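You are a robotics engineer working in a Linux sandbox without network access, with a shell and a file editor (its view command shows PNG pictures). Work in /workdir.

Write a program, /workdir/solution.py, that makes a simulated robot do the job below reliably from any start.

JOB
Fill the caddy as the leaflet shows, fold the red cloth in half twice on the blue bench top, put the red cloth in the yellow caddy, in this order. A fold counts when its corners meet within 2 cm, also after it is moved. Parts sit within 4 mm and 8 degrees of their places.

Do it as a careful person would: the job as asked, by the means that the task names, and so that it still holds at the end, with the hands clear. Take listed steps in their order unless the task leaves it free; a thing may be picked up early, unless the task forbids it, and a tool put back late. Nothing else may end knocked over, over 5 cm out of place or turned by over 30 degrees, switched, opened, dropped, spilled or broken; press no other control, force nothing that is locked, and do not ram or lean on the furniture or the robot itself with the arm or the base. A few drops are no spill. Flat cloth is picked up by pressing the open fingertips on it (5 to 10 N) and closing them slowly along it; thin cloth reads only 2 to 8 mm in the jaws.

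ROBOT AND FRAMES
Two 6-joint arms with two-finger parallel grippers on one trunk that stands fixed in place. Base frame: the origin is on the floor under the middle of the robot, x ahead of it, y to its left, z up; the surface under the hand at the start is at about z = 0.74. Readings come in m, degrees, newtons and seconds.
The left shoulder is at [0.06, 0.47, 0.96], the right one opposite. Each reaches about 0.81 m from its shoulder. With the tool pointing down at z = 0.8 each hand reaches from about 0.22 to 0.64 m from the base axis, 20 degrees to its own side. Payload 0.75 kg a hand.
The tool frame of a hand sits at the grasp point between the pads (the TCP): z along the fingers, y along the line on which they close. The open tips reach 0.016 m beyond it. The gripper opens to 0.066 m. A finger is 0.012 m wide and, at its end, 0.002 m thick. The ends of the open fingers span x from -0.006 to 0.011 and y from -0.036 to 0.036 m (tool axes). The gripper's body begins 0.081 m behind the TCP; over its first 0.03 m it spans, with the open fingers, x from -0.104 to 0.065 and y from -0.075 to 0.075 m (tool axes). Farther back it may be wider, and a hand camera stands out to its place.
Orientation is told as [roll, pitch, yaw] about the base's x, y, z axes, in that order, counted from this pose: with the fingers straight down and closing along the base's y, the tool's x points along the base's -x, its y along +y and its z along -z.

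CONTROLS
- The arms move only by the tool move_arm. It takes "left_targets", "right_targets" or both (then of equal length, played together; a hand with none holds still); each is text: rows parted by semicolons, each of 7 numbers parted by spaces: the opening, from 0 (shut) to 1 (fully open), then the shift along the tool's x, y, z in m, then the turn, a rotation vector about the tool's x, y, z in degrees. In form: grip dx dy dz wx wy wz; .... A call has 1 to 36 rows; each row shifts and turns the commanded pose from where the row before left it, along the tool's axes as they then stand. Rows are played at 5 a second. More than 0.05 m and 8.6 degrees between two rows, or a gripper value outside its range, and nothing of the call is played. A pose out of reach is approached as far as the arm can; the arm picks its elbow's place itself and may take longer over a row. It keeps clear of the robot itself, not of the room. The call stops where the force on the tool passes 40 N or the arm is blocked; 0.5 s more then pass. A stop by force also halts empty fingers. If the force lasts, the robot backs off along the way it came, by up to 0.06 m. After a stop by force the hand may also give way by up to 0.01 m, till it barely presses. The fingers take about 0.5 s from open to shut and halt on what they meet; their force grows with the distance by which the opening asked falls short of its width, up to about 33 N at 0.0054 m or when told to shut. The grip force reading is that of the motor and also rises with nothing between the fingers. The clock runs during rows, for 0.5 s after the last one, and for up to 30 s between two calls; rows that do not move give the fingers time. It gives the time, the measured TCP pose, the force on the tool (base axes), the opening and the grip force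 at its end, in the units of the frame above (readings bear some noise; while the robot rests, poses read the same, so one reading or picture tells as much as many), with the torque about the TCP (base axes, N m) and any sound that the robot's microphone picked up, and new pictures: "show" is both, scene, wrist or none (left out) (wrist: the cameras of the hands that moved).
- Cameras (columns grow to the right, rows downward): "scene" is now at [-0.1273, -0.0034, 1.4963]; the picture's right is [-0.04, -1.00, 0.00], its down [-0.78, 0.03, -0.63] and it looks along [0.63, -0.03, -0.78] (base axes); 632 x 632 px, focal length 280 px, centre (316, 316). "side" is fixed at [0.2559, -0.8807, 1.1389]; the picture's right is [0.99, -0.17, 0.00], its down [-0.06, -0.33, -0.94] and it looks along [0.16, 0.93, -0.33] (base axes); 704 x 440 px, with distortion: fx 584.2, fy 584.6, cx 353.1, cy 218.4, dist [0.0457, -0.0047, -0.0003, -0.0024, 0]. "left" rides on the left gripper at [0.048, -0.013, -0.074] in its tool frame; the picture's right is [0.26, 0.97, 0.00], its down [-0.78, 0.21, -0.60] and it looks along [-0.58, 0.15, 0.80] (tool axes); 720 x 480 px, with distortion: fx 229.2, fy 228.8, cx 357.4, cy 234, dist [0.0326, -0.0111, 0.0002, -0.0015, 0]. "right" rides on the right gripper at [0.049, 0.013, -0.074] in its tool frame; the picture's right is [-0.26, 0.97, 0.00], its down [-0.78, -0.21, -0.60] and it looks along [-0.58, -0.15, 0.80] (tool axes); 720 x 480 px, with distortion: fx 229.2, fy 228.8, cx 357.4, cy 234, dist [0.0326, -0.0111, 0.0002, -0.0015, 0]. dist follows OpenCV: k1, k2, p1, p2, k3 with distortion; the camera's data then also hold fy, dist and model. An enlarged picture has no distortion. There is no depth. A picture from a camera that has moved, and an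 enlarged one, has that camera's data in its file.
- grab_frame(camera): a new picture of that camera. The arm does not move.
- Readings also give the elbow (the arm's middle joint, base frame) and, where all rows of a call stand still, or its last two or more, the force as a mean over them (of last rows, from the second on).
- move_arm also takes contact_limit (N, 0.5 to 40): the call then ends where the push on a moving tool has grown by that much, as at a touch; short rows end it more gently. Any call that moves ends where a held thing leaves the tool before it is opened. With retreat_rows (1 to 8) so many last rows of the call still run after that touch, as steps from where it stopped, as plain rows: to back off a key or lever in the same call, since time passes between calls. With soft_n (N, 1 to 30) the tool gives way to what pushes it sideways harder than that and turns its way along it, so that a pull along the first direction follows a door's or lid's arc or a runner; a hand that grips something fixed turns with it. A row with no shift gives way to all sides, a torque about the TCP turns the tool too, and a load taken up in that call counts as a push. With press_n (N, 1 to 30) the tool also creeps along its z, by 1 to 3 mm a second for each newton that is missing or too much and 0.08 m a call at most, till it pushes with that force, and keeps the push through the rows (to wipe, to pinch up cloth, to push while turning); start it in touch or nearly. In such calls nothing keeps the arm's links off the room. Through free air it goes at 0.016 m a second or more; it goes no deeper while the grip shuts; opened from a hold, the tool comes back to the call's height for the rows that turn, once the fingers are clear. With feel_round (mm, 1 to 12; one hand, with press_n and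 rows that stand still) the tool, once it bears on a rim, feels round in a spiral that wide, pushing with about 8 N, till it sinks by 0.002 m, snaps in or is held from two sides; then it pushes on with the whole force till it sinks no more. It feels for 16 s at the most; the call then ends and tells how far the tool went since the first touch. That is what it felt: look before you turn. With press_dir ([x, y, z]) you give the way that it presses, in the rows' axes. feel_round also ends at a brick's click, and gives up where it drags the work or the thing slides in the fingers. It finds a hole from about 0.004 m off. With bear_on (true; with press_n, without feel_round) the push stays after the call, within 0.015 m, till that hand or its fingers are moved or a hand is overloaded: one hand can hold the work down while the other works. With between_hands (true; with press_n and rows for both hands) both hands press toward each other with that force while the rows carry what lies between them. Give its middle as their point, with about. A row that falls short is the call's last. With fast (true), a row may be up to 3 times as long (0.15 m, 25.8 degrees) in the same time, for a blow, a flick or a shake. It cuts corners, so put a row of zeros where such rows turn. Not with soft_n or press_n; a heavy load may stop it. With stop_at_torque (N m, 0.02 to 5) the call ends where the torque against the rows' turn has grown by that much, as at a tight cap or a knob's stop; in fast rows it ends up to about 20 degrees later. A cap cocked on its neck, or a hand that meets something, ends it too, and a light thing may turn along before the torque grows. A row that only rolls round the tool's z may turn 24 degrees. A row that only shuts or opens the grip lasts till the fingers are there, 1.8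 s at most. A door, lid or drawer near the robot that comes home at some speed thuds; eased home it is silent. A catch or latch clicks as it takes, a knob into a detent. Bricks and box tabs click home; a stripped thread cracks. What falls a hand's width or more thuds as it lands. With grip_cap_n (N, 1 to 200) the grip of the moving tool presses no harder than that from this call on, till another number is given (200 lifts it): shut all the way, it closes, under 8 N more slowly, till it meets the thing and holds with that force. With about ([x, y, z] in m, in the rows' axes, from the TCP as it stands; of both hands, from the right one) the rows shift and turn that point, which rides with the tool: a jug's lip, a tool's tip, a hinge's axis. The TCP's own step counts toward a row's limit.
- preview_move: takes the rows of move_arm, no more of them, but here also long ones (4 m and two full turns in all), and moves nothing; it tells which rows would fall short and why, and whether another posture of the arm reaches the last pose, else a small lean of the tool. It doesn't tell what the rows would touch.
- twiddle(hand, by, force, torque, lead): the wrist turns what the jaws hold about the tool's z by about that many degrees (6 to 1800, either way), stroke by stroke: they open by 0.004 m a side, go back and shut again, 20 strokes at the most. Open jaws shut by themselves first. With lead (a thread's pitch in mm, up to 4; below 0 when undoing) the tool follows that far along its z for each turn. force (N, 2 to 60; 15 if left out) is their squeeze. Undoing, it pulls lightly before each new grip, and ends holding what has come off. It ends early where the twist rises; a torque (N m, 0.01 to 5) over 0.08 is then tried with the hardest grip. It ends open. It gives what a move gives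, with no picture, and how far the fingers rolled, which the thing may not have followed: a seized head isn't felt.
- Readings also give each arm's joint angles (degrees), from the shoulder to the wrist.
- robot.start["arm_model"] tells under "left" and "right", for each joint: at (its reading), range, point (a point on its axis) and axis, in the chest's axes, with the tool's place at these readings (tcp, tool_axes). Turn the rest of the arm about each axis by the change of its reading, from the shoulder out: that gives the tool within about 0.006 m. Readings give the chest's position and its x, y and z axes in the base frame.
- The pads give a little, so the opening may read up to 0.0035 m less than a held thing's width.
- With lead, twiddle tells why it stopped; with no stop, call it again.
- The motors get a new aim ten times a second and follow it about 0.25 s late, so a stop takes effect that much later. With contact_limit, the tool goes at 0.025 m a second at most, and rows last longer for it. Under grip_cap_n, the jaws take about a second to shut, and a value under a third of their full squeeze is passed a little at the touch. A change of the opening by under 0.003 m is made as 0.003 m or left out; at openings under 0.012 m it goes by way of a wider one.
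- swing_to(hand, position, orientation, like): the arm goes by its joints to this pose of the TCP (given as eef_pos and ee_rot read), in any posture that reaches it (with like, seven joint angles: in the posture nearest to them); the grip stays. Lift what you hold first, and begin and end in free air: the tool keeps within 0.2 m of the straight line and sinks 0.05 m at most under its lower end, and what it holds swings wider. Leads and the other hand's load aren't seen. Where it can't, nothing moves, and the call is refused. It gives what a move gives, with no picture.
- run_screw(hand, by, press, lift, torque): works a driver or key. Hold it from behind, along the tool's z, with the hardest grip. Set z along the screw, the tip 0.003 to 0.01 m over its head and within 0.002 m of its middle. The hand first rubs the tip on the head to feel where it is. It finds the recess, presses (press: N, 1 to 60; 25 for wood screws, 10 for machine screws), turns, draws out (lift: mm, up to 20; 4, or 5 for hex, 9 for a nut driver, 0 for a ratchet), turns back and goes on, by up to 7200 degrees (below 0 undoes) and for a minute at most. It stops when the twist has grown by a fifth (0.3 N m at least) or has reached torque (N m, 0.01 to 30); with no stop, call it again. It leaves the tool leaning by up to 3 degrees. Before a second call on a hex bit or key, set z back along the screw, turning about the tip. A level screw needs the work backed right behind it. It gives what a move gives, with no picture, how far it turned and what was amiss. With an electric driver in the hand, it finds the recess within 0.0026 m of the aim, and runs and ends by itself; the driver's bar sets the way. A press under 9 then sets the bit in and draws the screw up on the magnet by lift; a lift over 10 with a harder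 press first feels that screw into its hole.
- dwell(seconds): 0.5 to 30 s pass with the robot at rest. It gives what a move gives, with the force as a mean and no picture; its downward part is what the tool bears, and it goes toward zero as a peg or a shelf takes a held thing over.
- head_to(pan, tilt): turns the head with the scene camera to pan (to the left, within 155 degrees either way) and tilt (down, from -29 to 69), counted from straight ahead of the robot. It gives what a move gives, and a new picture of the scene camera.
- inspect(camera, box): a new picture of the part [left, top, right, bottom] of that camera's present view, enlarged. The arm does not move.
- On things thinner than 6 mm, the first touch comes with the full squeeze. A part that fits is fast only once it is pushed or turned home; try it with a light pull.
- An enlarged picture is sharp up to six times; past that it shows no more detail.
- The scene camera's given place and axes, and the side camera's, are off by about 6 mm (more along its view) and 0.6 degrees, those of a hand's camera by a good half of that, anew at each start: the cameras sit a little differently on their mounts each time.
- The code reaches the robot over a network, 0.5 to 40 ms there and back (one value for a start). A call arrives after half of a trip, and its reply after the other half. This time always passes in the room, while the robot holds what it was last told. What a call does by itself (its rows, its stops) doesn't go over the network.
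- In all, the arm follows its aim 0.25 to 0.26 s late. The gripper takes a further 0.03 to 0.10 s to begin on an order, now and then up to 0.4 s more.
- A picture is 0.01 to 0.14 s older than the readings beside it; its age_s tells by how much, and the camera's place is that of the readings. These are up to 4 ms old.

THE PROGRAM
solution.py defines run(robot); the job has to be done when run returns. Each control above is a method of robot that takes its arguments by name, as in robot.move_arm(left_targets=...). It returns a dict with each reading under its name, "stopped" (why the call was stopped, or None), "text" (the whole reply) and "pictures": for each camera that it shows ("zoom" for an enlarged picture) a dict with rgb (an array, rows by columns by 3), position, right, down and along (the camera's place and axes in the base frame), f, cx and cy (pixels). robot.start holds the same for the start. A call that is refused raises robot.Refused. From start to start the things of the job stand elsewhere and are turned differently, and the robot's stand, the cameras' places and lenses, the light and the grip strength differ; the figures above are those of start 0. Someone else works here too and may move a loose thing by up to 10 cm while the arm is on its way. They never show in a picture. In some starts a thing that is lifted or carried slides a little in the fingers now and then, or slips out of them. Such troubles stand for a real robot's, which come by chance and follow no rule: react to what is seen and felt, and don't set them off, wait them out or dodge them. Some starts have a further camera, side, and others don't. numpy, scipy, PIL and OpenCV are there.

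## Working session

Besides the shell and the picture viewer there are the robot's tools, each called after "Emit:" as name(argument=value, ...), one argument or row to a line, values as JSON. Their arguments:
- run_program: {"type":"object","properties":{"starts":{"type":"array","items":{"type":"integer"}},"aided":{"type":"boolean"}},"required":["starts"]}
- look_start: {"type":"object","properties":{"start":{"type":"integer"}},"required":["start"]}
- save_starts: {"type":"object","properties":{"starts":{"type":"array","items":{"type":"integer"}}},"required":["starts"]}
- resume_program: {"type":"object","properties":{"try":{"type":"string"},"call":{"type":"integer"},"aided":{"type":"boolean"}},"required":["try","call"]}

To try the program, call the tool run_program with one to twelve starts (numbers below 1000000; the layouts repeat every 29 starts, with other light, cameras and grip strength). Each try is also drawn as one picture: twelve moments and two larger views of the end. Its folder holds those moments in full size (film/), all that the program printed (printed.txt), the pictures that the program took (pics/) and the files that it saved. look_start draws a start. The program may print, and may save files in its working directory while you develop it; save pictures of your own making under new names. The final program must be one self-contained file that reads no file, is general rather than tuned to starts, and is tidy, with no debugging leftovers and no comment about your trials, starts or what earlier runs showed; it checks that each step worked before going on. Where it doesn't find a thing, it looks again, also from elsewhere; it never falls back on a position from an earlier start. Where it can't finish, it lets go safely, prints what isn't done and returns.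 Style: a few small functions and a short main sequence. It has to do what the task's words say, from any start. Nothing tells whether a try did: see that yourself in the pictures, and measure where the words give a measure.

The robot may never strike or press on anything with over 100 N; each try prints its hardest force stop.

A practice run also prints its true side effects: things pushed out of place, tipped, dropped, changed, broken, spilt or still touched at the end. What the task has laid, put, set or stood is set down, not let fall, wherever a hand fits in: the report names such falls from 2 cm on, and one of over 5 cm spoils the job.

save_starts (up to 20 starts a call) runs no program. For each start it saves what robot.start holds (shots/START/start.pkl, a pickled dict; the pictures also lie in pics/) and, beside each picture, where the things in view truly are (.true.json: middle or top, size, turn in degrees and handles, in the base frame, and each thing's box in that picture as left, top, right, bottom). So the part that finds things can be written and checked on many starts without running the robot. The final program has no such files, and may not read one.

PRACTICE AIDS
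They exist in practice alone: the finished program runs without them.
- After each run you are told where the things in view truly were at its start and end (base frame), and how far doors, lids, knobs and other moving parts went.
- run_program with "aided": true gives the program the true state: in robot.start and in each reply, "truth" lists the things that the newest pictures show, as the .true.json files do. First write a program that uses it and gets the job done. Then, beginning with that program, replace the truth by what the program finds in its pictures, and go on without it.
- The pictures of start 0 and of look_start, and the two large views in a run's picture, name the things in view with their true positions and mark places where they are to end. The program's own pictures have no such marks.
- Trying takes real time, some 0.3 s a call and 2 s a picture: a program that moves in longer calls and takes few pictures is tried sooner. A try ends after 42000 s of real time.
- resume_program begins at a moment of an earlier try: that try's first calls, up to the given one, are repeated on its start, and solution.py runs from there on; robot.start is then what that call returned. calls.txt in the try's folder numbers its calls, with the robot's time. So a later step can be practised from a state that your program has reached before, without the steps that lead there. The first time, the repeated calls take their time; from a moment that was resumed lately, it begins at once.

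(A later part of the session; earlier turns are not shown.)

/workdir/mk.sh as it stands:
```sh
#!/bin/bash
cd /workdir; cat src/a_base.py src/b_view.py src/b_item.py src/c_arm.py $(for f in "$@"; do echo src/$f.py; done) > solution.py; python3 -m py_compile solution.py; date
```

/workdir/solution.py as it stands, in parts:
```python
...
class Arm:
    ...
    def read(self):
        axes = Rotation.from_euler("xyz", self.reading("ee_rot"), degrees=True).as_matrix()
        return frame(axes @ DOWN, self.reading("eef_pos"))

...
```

```bash
cd /workdir && cat src/d_fill.py
```

```text
# ---------------------------------------------------------------- filling the caddy

CARRY = 0.135                       # how far a part is lifted to pass over the others
BODY = list(itertools.product(np.linspace(-0.11, 0.07, 13), np.linspace(-0.08, 0.08, 12), [-0.081]))   # the gripper's underside


def corners_round(part, pose, margin):
    reach = part.radius + margin
    return apply(pose, list(itertools.product((-reach, reach), (-reach, reach), (-0.01, part.height + 0.005))))


def seat(caddy, part):
    """A part's pose in its hole."""
    return caddy @ frame(origin=(*HOLES[part.name][:2], FLOOR))


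def grasp(part, foot, yaw, tilt):
    return tool_pose(foot + UP * part.grip, yaw, tilt)


def placing(goal, grip, yaw):
    """The tool's pose, at about that yaw, that puts a part on the goal; grip is the tool's pose in the part's frame."""
    return goal @ frame(turn(UP * (yaw + np.pi / 2 - heading((goal @ grip)[:, 1])))) @ grip


def approach(arm, hand):
    """Two poses on the way to a grip: high over the parts, and just behind it."""
    hover = hand @ frame(origin=(0, 0, -0.055))
    return arm.raised(hover, max(0.06, BENCH + 0.2 - hover[2, 3])), hover


def work_area(cell):
    y = cell.caddy[1, 3]
    return np.array(list(itertools.product((0.2, 0.7), (y - 0.36, y + 0.5), (BENCH, BENCH + 0.12))))


def overview(cell):
    """A scene picture of the work area; if the caddy has been moved, it is found anew."""
    cell.clear()
    if abs(cell.reply["head pan, tilt"][0]) > 5:
        cell.turn_head(0)
    view, corners = cell.scene(work_area(cell)), caddy_corners(cell.caddy)
    eye, _, met = fit_caddy(view, cell.caddy, (0.003, 0.005))
    keep('over',view,cell.right,PARTS[0],T=dict(TRUTH),G=getattr(cell,'G',None)) #DEV
    print('over',met.sum(),np.abs(view.pixel(corners, eye) - view.pixel(corners)).max().round(1)) #DEV
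    if met.sum() < 80 or np.abs(view.pixel(corners, eye) - view.pixel(corners)).max() > 3:
        survey(cell)
        view = cell.scene(work_area(cell))
    return view


def lookouts(cell, view):
    """Pictures to search in, each with its camera: the scene's, then the hands' from above."""
    yield view, cell.scene
    for arm, aside, tilt in ((cell.right, 0, 15), (cell.left, 0.35, 15), (cell.right, 0.05, -10)):
        y = np.clip(cell.caddy[1, 3] + aside, arm.shoulder[1] - 0.4, arm.shoulder[1] + 0.4)
        arm.swing(arm.raised(tool_pose((0.3, y, 1.1), 0, rad(tilt)), 0))
        yield arm.look(work_area(cell)), arm.look
        arm.park()


def seated(cell, part):
    """Whether a part's cap shows where it belongs, to one of the cameras."""
    goal = seat(cell.caddy, part)
    print('seated',part.name,round(cap_cover(cell.scene(corners_round(part, goal, 0.03)), part, goal),2),err(cell,part,goal)) #DEV
    return any(cap_cover(camera(corners_round(part, goal, 0.03)), part, goal) > 0.3 for _, camera in lookouts(cell, None))


def candidates(cell, scene, part):
    """Poses in which a part seems to stand, or else to lie, each with the share of its edges that were met."""
    for attitudes, spread, leans in ((UPRIGHT, (0.012, 0.012, 0.003), (0.003, 0.06)), (LYING, (0.003, 0.008, 0.008), [0.1])):
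        for view, camera in lookouts(cell, scene):
            for guess in find_part(view, part, attitudes):
                close = camera(corners_round(part, guess, 0.03))
                for lean in leans:
                    pose, share = fit_part(close, part, guess, (*spread, lean, lean))
                    keep('cand',close,cell.right,part,fit=pose,guess=guess,G=getattr(cell,'G',None)) #DEV
                    print('cand',part.name,lean,round(share,2),pose[:3,3],pose[:3,2]) #DEV
                    if share > 0.47 and plausible(close, part, pose):
                        yield settled(close, part, pose), share


def locate(cell, scene, part, tried):
    """A part's pose, or None. Faint candidates, and those tried in vain, count only if no better one turns up."""
    best, merit = None, 0
    for pose, share in candidates(cell, scene, part):
        share -= 0.13 * sum(norm((pose - other)[:3, 3]) < 0.03 and abs(pose - other)[2, 2] < 0.5 for other in tried)
        if share > merit:
            best, merit = pose, share
        if merit > 0.55:
            break
    cell.clear()
    return best


def awkwardness(arm, part, foot, yaw, tilt):
    """How awkward it is to hold a standing part in this way; inf if the arm can't."""
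    pose = grasp(part, foot, yaw, tilt)
    swerve, stretch = np.arccos(np.cos(yaw - arm.bearing(foot))), arm.stretch(shifted(pose, UP * 0.04))
    bend = arm.bend(pose @ frame(origin=(0, 0, -0.055)))
    if swerve > rad(160) - 2 * tilt * (tilt > rad(20)) or not 0.2 + 0.25 * np.sin(tilt) < stretch <= STRETCH or bend < 0.12:
        return np.inf
    to_eye = unit(((pose @ arm.mount)[:3, 3] - foot)[:2])
    ways = [(seat(arm.cell.caddy, other)[:3, 3] - foot)[:2] for other in PARTS[:PARTS.index(part)]]
    hidden = any(norm(way) < 0.055 and unit(way) @ to_eye > 0.7 for way in ways)
    strain = 10 * max(0, stretch - 0.555) + 2 * max(0, 0.35 - bend)
    return tilt + swerve * (0.05 + tilt) + strain + hidden


def plan(arm, part, start, goal, tilts):
    """The least awkward way to move a part between two points: the tool's pose in the part's frame and its yaw
    at the goal. None if there is no way."""
    yaws, ways = rad(np.arange(0, 360, 10)), []
    for tilt in rad(tilts):
        costs = np.array([[awkwardness(arm, part, foot, yaw, tilt) for yaw in yaws] for foot in (start, goal)])
        ways.append((costs.min(1).sum(), tilt, *yaws[costs.argmin(1)]))
    cost, tilt, yaw, end_yaw = min(ways)
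    return (grasp(part, 0, yaw, tilt), end_yaw) if cost < np.inf else None


def free_spots(cell, view):
    """Points of the bench and of the caddy's bay with nothing near them."""
    tones = colours(view)
    bench = np.array(list(itertools.product(np.arange(0.28, 0.56, 0.02), np.arange(-0.7, 0.3, 0.02), [BENCH])))
    bay = apply(cell.caddy, list(itertools.product((-0.09, -0.06, -0.03), (-0.08, -0.04, 0, 0.04, 0.08), [FLOOR])))
    round_them = [along(angle) * reach for angle in rad(np.arange(0, 360, 20)) for reach in (0.01, 0.022, 0.034)]
    return np.concatenate([spots[sample(np.float32(tones == colour), view.pixel(spots[:, None] + round_them)).min(1) > 0.5]
                           for spots, colour in ((bench, "bench"), (bay, "yellow"))])


def choose_move(cell, spots, part, foot):
    """Arm, goal, grip and last yaw for a standing part: into the hole if that can be done, else to a better place."""
    goal = seat(cell.caddy, part)
    for arm in (cell.right, cell.left):
        way = plan(arm, part, foot, goal[:3, 3], range(0, 31, 5))
        if way and (arm is cell.right or arm.stretch(placing(goal, *way)) < 0.56):
            return arm, goal, *way
    top = UP * (part.grip + 0.04)
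    arm = min(cell.arms, key=lambda arm: arm.least_tilt(foot + top) + (arm is cell.left) * 0.1)

    def by_way_of(spot):
        """The lean that the move to a spot needs, and how awkward it is to set down there and to take up again."""
        tilt, again = max(arm.least_tilt(at + top) for at in (foot, spot)), cell.right.least_tilt(spot + top)
        if tilt + again == np.inf:
            return np.inf, tilt
        return (min(awkwardness(arm, part, spot, arm.bearing(spot) + swerve, tilt) for swerve in (-0.5, 0, 0.5))
                + 2 * awkwardness(cell.right, part, spot, cell.right.bearing(spot), again)
                + 0.2 * norm(spot - foot) + 5 * max(0, 0.33 - spot[0])), tilt

    costs, tilts = np.reshape([by_way_of(spot) for spot in spots], (-1, 2)).T
    for i in np.argsort(costs)[:np.isfinite(costs).sum()]:
        way = plan(arm, part, foot, spots[i], np.degrees(tilts[i]) + np.arange(0, 7, 2))
        if way:
            return arm, frame(origin=spots[i]), *way
    raise Trouble(f"no arm can move the {part.name}")


def choose_rescue(cell, spots, part, pose, view):
    """The same for a part that has fallen over. Leaning fingers stand it up by its cap;
    where they have no room, it is first taken by its body and laid elsewhere."""
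    busy = view.blank(np.float32(~np.isin(colours(view), ("bench", "yellow"))), Cloth(view).outline)
    busy = cv2.blur(view.blank(busy, corners_round(part, pose, 0.005)), (7, 7))
    by_cap = [tip_pose((0.6 * part.cap_radius, 0, part.cap_foot + 0.004), 0, tilt) for tilt in rad([60, 70])]
    by_body = [tip_pose((0.6 * part.radius, 0, 0.6 * part.shoulder), 0, tilt, roll)
               for tilt in rad([90, 70, 110]) for roll in (0, np.pi)]
    places = [frame(turn(UP * yaw), spot) for spot in sorted(spots, key=lambda spot: norm(spot - pose[:3, 3]))
              for yaw in rad(np.arange(0, 360, 15))]

    def works(arm, hand):
        body = apply(hand, BODY)
        crowded = (sample(busy, view.pixel(body)[None])[0] > 0.5) & (body[:, 2] < BENCH + 0.095)
        return not crowded.any() and all(map(arm.manages, (hand, *approach(arm, hand), arm.raised(hand, CARRY))))

    def beds(arm):
        for place in places:
            near = [place @ frame(LYING[i]) @ frame(origin=(-part.radius, 0, -part.height / 2)) for i in (0, -2, 2)]
            ends = apply(near[0], [UP * 0, UP * part.height])
            if norm(spots[:, None] - ends, axis=2).min(0).max() < 0.027 and all(works(arm, bed @ by_cap[1]) for bed in near):
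                yield near[0]

    for grip, arm in itertools.product(by_cap + by_body, (cell.right, cell.left)):
        if works(arm, pose @ grip):
            for goal in places if grip[2, 3] > part.shoulder else beds(arm):
                if works(arm, goal @ grip):
                    return arm, goal, grip, heading((goal @ grip)[:, 1]) - np.pi / 2
    raise Trouble(f"no arm can pick up the fallen {part.name}")


def take(arm, part, pose, grip):
    """Grip a part, with the tool at that pose in its frame, and lift it."""
    high, hover = approach(arm, pose @ grip)
    width = 2 * (part.cap_radius if grip[2, 3] > part.shoulder else part.radius)
    arm.swing(high)
    arm.grip = width / 0.066 + 0.33
    arm.move(hover)
    view = arm.look(corners_round(part, pose, 0.025))
    seen, share = fit_near(view, part, pose)
    keep('take',view,arm,part,fit=seen,guess=pose) #DEV
    print('take',part.name,arm.side,round(share,2),(gap(pose,seen)*U).round(1)) #DEV
    if share < 0.45:
        raise Trouble(f"the {part.name} is no longer there")
    goal = settled(view, part, seen) @ grip @ frame(origin=(-0.0015, 0, 0))
    arm.move(goal @ frame(origin=(0, 0, -0.012)), step=0.02)
    arm.settle(goal, 0.0025, 3)
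    arm.jaws(*np.arange(arm.grip - 0.07, (width - 0.002) / 0.066, -0.055), 0, 0, grip_cap_n=25)
    say(arm,'shut',goal) #DEV
    if not width - 0.005 < arm.reading("finger_gap") < 2 * part.radius + 0.004:
        raise Trouble(f"the fingers missed the {part.name}")
    hand = arm.hand()
    arm.held = inv(hand) @ settled(view, part, seen)
    arm.move(shifted(hand, UP * 0.034), arm.raised(hand, CARRY), step=0.015)


def sight_held(arm, part, sightings, points=()):
    """Measure how the part lies in the fingers, in a picture that also holds the points.
    Reflections and edges behind it can mislead, so the sighting nearest to the others counts."""
    hand = arm.hand()
    view = arm.look([*corners_round(part, hand @ arm.held, 0.02), *points])
    pose, share = fit_part(view, part, hand @ arm.held, (0.004, 0.004, 0.004, 0.03, 0.03))
    slid, more = fit_part(view, part, hand @ arm.held, (0.008, 0.008, 0.02, 0.25, 0.25))
    print('held',TRUTH.get(N[part.name],{}).get('tilt'),round(share,2),round(more,2),(twist(inv(hand@arm.held)@pose)*U).round(1),(twist(inv(hand@arm.held)@slid)*U).round(1),'foot',(apply(inv(hand),pose[:3,3])*1e3).round(1),'cap',(apply(inv(hand)@pose,UP*part.grip)*1e3).round(1)) #DEV
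    keep('held',view,arm,part,fit=pose,guess=hand@arm.held) #DEV
    if max(share, more) < 0.45:
        raise Trouble(f"the {part.name} isn't seen in the fingers")
    if more > share + 0.12:
        sightings.clear()
        pose = slid
    sightings.insert(0, inv(hand) @ pose)
    arm.held = min(sightings, key=lambda held: sum(norm((held - other)[:3, 3]) for other in sightings))
    return view


def sight_hole(arm, part, goal, sightings):
    """Look at the held part over the caddy. Gives its seat as the arm would go to it, if enough of the caddy shows."""
    caddy = arm.cell.caddy
    view = sight_held(arm, part, sightings, corners_round(part, seat(caddy, part), 0.04)[::2] + UP * RIM)
    eye, _, met = fit_caddy(view, caddy)
    print('hole',met.sum(),(gap(view.pose,eye)*U).round(1),((seat(view.pose @ inv(eye) @ caddy, part)-goal)[:3,3]*1e3).round(1)) #DEV
    return seat(view.pose @ inv(eye) @ caddy, part) if met.sum() >= 20 else goal


def hold_over(arm, goal, yaw, height):
    return arm.raised(placing(goal, inv(arm.held), yaw), height)


def lower(arm, goal, mouth):
    """Lower the held part's foot to the goal, or till it meets something; it is brought dead on line
    at the height of the hole's mouth. Gives the height that is left."""
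    lagging, foot = 0, (arm.hand() @ arm.held)[:3, 3]
    for _ in range(40):
        miss, height = goal[:3, 3] - foot, foot[2] - goal[2, 3]
        if height < 0.001 or lagging > 0.0045:
            break
        inside = height < mouth - 0.005
        off_line = 0 < height - mouth < 0.005 and norm(miss[:2]) > 0.0006 and lagging < 0.002
        drop = min(height, 0.005) if inside else 0 if off_line else 0.002
        due = foot + arm.creep(arm.held[:3, 3], np.r_[miss[:2] * (0 if inside else 0.8), -drop])
        foot = (arm.hand() @ arm.held)[:3, 3]
        lagging = max(0, 0.9 * lagging + foot[2] - due[2])
        print('  low',((foot-goal[:3,3])*1e3).round(1),drop,round(lagging*1e3,1),arm.reading('force')) #DEV
    return foot[2] - goal[2, 3]


def let_go(arm, room):
    """Open by so much and withdraw."""
    arm.jaws(*np.minimum((np.r_[0.003, 0.007, room] + arm.reading("finger_gap")) / 0.066, 1))
    arm.held, hand = None, arm.hand()
    arm.move(arm.raised(hand, 0.035), arm.raised(hand, 0.09), step=0.015)


def feel_in(arm, goal):
    """Feel round for the hole with a part that bears on its rim. Gives the height that is left."""
    arm.cell.call("move_arm", **{f"{arm.side}_targets": "0 0 0 0 0 0 0; 0 0 0 0 0 0 0"},
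                  press_n=5, feel_round=4, press_dir=(-arm.hand()[2, :3]).tolist())
    arm.aim, arm.stopped = arm.read(), True
    return (arm.hand() @ arm.held - goal)[2, 3]


def insert(arm, part, yaw):
    """Put the held part into its hole."""
    goal, mouth = seat(arm.cell.caddy, part), RIM - FLOOR
    arm.carry(hold_over(arm, goal, yaw, CARRY))
    for attempt in range(4):
        sightings = [arm.held]
        for height in (0.055, 0.035 - 0.004 * attempt, 0.012):
            arm.move(hold_over(arm, goal, yaw, mouth + height), step=0.015)
            goal = sight_hole(arm, part, goal, sightings)
        left = lower(arm, goal, mouth)
        print('left',part.name,round(left*1e3,1)) #DEV
        if left > 0.012:
            left = feel_in(arm, goal)
            print('felt-in',part.name,round(left*1e3,1)) #DEV
        if left < 0.012:
            return let_go(arm, 0.011)
        arm.move(arm.raised(arm.hand(), 0.03), step=0.01)
    raise Trouble(f"the {part.name} doesn't go into its hole")


def set_down(arm, part, goal, yaw):
    """Set the held part down on the bench."""
    arm.carry(hold_over(arm, goal, yaw, CARRY))
    sightings = [arm.held]
    for height in (0.06, 0.03):
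        arm.move(hold_over(arm, goal, yaw, height), step=0.015)
        with contextlib.suppress(Trouble):
            sight_held(arm, part, sightings)
    arm.move(hold_over(arm, goal, yaw, 0.014), step=0.015)
    lower(arm, frame(origin=(*(arm.hand() @ arm.held)[:2, 3], goal[2, 3] - 0.003 - 0.017 * goal[2, 2])), -1)
    if TRUTH: arm.cell.scene(corners_round(part,goal,.03)); print('stood',part.name,err(arm.cell,part,goal)) #DEV
    let_go(arm, 0.028)


def recover(arm, part, spots):
    """After a mishap: stand a part that is still held by its cap on a free spot, and withdraw."""
    with contextlib.suppress(Trouble):
        hand = arm.hand()
        if arm.held is None or arm.reading("finger_gap") < 0.008:
            return let_go(arm, 0.015)
        for spot in sorted(spots, key=lambda spot: norm(spot - hand[:3, 3])):
            goal, grip, yaw = frame(origin=spot), inv(arm.held), arm.bearing(spot)
            if grip[2, 3] > part.shoulder and arm.manages(shifted(placing(goal, grip, yaw), UP * 0.03)):
                arm.move(arm.raised(hand, 0.034), arm.raised(hand, 0.08), step=0.015)
                return set_down(arm, part, goal, yaw)
    withdraw(arm.cell)


def move_on(cell, view, part, pose):
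    """Move a part on from a pose. Tells whether it went to its hole."""
    spots = free_spots(cell, view)
    arm, goal, grip, yaw = (choose_move(cell, spots, part, pose[:3, 3]) if pose[2, 2] > 0.5 else
                            choose_rescue(cell, spots, part, pose, view))
    print('plan',arm.side,goal[:3,3],np.degrees([np.arccos(-grip[2,2]),heading((pose@grip)[:,1])-np.pi/2,yaw]).round(),'LYING'*int(pose[2,2]<.5)) #DEV
    direct = np.allclose(goal, seat(cell.caddy, part))
    try:
        take(arm, part, pose, grip)
        insert(arm, part, yaw) if direct else set_down(arm, part, goal, yaw)
    except Trouble:
        recover(arm, part, spots)
        raise
    return direct


def stow(cell, part):
    """Bring a part into its hole, by way of the bench where no one grip reaches both places. Tells whether it is in."""
    view, tried = overview(cell), []
    for _ in range(7):
        pose, direct = locate(cell, view, part, tried), False
        if pose is None:
            break
        print('loc',part.name,pose[:3,3],err(cell,part,pose)) #DEV
        try:
            direct = move_on(cell, view, part, pose)
        except Trouble as trouble:
            print(f"{trouble}; trying again")
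            tried.append(pose)
        view = overview(cell)
        if direct and seated(cell, part):
            return True
        if len(tried) == 4:
            break
    return False


def fill(cell):
    """Stow the four bottles, then the rest. A part that can't be had is tried again once others are out of its way."""
    left = list(PARTS)
    for part in PARTS[:4] + PARTS * 2:
        if part in left and stow(cell, part):
            left.remove(part)
    if left:
        raise Trouble(f"not in its hole: {', '.join(part.name for part in left)}")
```

Emit:
look_start(
  start=236,
)

```text
time_s: 0.0
left_eef_pos: [0.4262, 0.3802, 1.0298]
left_ee_rot: [0.3, 0.6, 0.0]
left_force: [0.7, 0.3, 0.1]
left_torque: [0.0, -0.01, 0.02]
left_finger_gap: 0.066
left_gripper_force: 0.0
left_joint angles: [13.8, 4.0, 0.0, 90.9, -0.1, 85.8, 13.8]
left_elbow: [0.138, 0.4511, 1.255]
right_eef_pos: [0.2871, -0.0423, 1.0814]
right_ee_rot: [-0.7, 0.3, 0.1]
right_force: [0.6, 0.9, 0.3]
right_torque: [-0.02, 0.02, -0.01]
right_finger_gap: 0.066
right_gripper_force: 0.0
right_joint angles: [62.0, 29.9, 0.0, 42.4, 0.0, 108.4, 61.9]
right_elbow: [0.154, -0.2922, 1.1901]
chest position: [0.0001, -0.0, 0.96]
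chest axes: [[1.0, -0.0002, 0.0], [0.0002, 1.0, 0.0], [0.0, 0.0, 1.0]]
head pan, tilt: [14.2, 55.1]
pictures: runs/135_start236/pics/000_scene.png, runs/135_start236/pics/000_right.png, runs/135_start236/pics/000_left.png, runs/135_start236/pics/000_side.png
```

```bash
cd /workdir && cat rq.py mkf.sh && cat sm.py && ls src && grep -n "SAVE" runs/134_start236/log.txt
```

```text
# rq.py 'do' run:save[:V] ... : write the queue and tell the calls to resume from
import sys,os,glob
jobs=[]
for spec in sys.argv[2:]:
    name,save,*v=spec.split(':',2)
    t=[float(l.split()[2]) for l in open(f'runs/{name}/log.txt') if l.startswith(f'SAVE {save} ')][0]
    c=[l.split()[0] for l in open(f'runs/{name}/calls.txt') if l[0].isdigit() and 'swing_to' in l and abs(float(l.split()[1])-t)<.11]
    print(name,'call',c[-1]); jobs.append((name,dict(file=save,do=sys.argv[1],V=eval('dict(%s)'%''.join(v)))))
open('queue.txt','w').write(repr(jobs))
for f in glob.glob('q/*'): os.remove(f)
#!/bin/bash
/workdir/mk.sh d_fill e_haul f_fold x_dev x_dev2 g_main x_resume
# sm.py run: one summary per try
import sys,glob,re
for d in sorted(glob.glob(f'runs/{sys.argv[1]}_*'),key=lambda d:int(d.split('start')[1])):
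    L=open(d+'/log.txt').read().split('\n'); k=int(d.split('start')[1]); o=[]; last=None; hauls=0
    for l in L:
        if l.startswith('C '): last=l
        S=lambda: re.search(r' S (\d+)',last)[1]
        if l.startswith('stood'): o.append('~'+l.split()[1][:2]+l.split()[-1][:-1])
        elif l.startswith('felt-in'): o.append('%'+l.split()[1][:2]+('+' if float(l.split()[2])<12 else '-'))
        elif l.startswith('SAVE fill'): o.append('FILL@%d'%float(l.split()[2]))
        elif l.startswith('Q '): o.append('Q'+'/'.join(re.findall(r'=(-?\d+)',l)))
        elif l.startswith('SAVE fold1'): o.append('f1:'+'/'.join(re.search(r'pairs (\d+) (\d+)',last).groups()))
        elif l.startswith('F fold2'): o.append('d'+re.search(r' d (\[.*?\])',l)[1].replace(' ',''))
        elif l.startswith('SAVE fold '): o.append('f2:'+S())
        elif l.startswith('haul '): o.append('h')
        elif l.startswith('brink') and 'f2' in ''.join(o): o.append('turn:'+S())
        elif l.startswith(('C hang','C laid','C in')): o.append(l.split()[1]+':'+S())
        elif l.startswith('C bay'): o.append('bay:'+S()+re.search(r"'inF', (\[.*?\])",l.split("'inF', ")[0]+"'inF', "+'[0]')[1][:0])
        elif l.startswith('STOP') and 'sank' not in l: o.append('{'+l[5:45]+'}')
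        elif 'trying again' in l: o.append('<'+l.split(';')[0][4:50]+'>')
        elif l.startswith(('Stopped','The job')): o.append(l.split('. Not')[0][:70])
    print(k,'L%d'%(k%29),re.sub(r'( h\b)+',lambda m:' %dh'%(len(m[0])//2),' '.join(o)))
a_base.py
b_item.py
b_view.py
c_arm.py
d_fill.py
e1.py
e10.py
e11.py
e12.py
e13.py
e14.py
e15.py
e16.py
e17.py
e18.py
e19.py
e2.py
e20.py
e21.py
e22.py
e23.py
e24.py
e3.py
e4.py
e5.py
e6.py
e7.py
e8.py
e9.py
e_haul.py
f_fold.py
g1.py
g2.py
g3.py
g_main.py
h1.py
h2.py
h3.py
h4.py
h5.py
i1.py
i2.py
j1.py
j2.py
j3.py
j4.py
k1.py
k2.py
l1.py
l2.py
l3.py
p_cloth.py
q_cloth.py
r1.py
r2.py
r3.py
r4.py
s_cloth.py
t_cloth.py
u_cloth.py
v_cloth.py
vis0.py
w_cloth.py
x_cloth.py
x_dev.py
x_dev2.py
x_resume.py
xlib.py
y_cloth.py
z_cloth.py
296:SAVE fill 420.2
```

```bash
cd /workdir && ls runs/135_start236/pics; cat src/x_resume.py; sed -n 296,330p runs/134_start236/log.txt | cut -c1-260
```

```text
000_left.json
000_left.png
000_right.json
000_right.png
000_scene.json
000_scene.png
000_side.json
000_side.png
_run=run
def run(robot):
    if robot.start['time_s']<1: return _run(robot)
    cell,kw=again(robot)
    for a in cell.arms: a.grip=1
    V.update(kw.get('V',{}))
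    try: exec(kw['do'])
    except Exception:
        import traceback; print(traceback.format_exc()[-600:])
SAVE fill 420.2
C see 421.5 [234, 608, 1] rel [[49, -380, 1], [347, -350, 0], [297, 28, 0]] S 493 pairs 298 300 0.743 1.0 
  seen [[0, 1], [-1, 4], [-4, 3], [-1, 1]] box-own [-1, 1] [-4, 3] size [297, 380] 7
C see 422.5 [234, 608, 1] rel [[49, -380, 1], [347, -350, 0], [297, 28, 0]] S 493 pairs 298 300 0.743 1.0 
  seen [[0, 1], [-1, 4], [-4, 3], [-1, 1]] box-own [-1, 1] [-4, 3] size [297, 380] 7
sight left 50 139 [-1.4  2.  -0.9  0.3  0.2  0. ] True
felt [-0. -1.] [-1, -1, 1] [-1.7, 0.5, 16.0]
slid l t 431.1 [0.399 0.209 0.758] [ 4.5  4.   0.5 -0.  -0.1  0.5] F [-8.2, 9.4, 10.5] gap 0.0654 0.0
C see 436.3 [251, 569, 1] rel [[2, -381, 1], [297, -391, 0], [299, -8, 0]] S 491 pairs 299 295 0.743 1.0 
  seen [[-1, 1], [-1, 4], [-1, 5], [-1, 2]] box-own [-2, 2] [-4, 4] size [298, 378] 0
sight left 53 142 [ 0.1  0.1 -0.1  0.1  0.   0. ] True
felt [-0. -1.] [2, -3, 0] [-3.0, 3.2, 12.4]
slid l t 444.0 [0.396 0.208 0.757] [1.2 3.3 0.2 0.1 0.  0.7] F [10.7, -7.0, 3.2] gap 0.0654 0.1
C see 449.2 [252, 571, 1] rel [[-6, -379, 1], [290, -395, 0], [298, -12, 0]] S 490 pairs 298 296 0.742 1.0 
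  seen [[-1, 1], [0, 3], [-2, 4], [-2, 2]] box-own [-2, 2] [-4, 3] size [297, 376] -1
sight left 52 140 [ 0.1  0.   0.1  0.  -0.  -0. ] True
felt [-0. -1.] [0, 0, 0] [3.8, -2.8, 14.6]
slid l t 456.7 [0.395 0.207 0.757] [-0.1  2.8  0.1  0.3  0.   0.5] F [-8.4, 8.2, 8.8] gap 0.0655 0.0
C see 461.9 [252, 571, 1] rel [[-7, -382, 1], [287, -398, 0], [298, -15, 0]] S 491 pairs 298 294 0.743 1.0 
  seen [[0, 1], [-1, 5], [-2, 4], [-1, 0]] box-own [-2, 1] [-4, 4] size [297, 378] -1
sight left 52 139 [-0.1 -0.3 -0.1  0.1  0.  -0. ] True
felt [-0. -1.] [3, -3, 0] [-2.0, 2.3, 12.7]
slid l t 469.6 [0.394 0.206 0.757] [-1.2  1.2 -0.1 -0.2  0.2  0.2] F [-7.5, 6.4, 9.6] gap 0.0655 0.1
C see 474.8 [252, 571, 1] rel [[-9, -381, 1], [285, -398, 0], [298, -16, 0]] S 490 pairs 298 294 0.743 1.0 
  seen [[0, 1], [0, 4], [-2, 4], [-1, 1]] box-own [-2, 2] [-4, 4] size [298, 379] -1
sight left 53 139 [ 0.  -0.4 -0.2  0.1 -0.   0. ] True
felt [-0. -1.] [4, -1, 0] [2.3, -2.5, 10.3]
slid l t 482.3 [0.394 0.208 0.757] [-0.9  3.1  0.2  0.5 -0.1 -0.2] F [-6.2, 7.0, 9.3] gap 0.0653 0.0
C see 487.6 [252, 573, 1] rel [[-14, -379, 1], [279, -401, 0], [298, -20, 0]] S 489 pairs 299 294 0.743 1.0 
  seen [[0, 0], [0, 3], [-2, 3], [-2, 2]] box-own [-1, 1] [-4, 3] size [297, 376] -2
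sight left 52 136 [ 0.1 -0.6  0.2  0.2  0.1  0.1] True
felt [-0. -1.] [2, -3, 0] [-7.1, 7.7, 11.8]
slid l t 495.3 [0.392 0.206 0.757] [-2.8  1.7  0.2  0.4  0.5 -0.5] F [-10.6, 6.4, 9.1] gap 0.0653 0.1
C see 500.5 [252, 572, 1] rel [[-10, -382, 1], [283, -400, 0], [298, -19, 0]] S 490 pairs 299 294 0.743 1.0 
  seen [[-1, 2], [-1, 4], [-2, 4], [-2, 2]] box-own [-2, 2] [-4, 4] size [297, 379] -2
```

View /workdir/runs/135_start236/pics/000_scene.png

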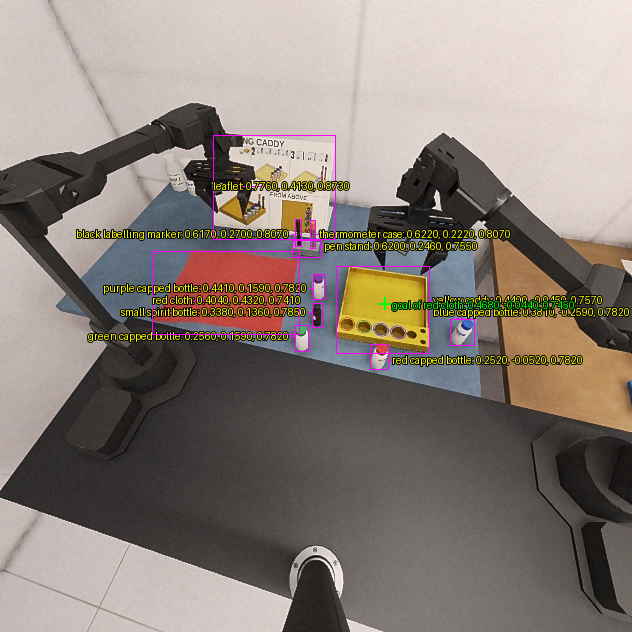

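```bash
cd /workdir && ./mkf.sh && wc -l solution.py && python3 -c "import ast;ast.parse(open('solution.py').read())"
```

```text
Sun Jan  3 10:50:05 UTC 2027
2016 solution.py
```

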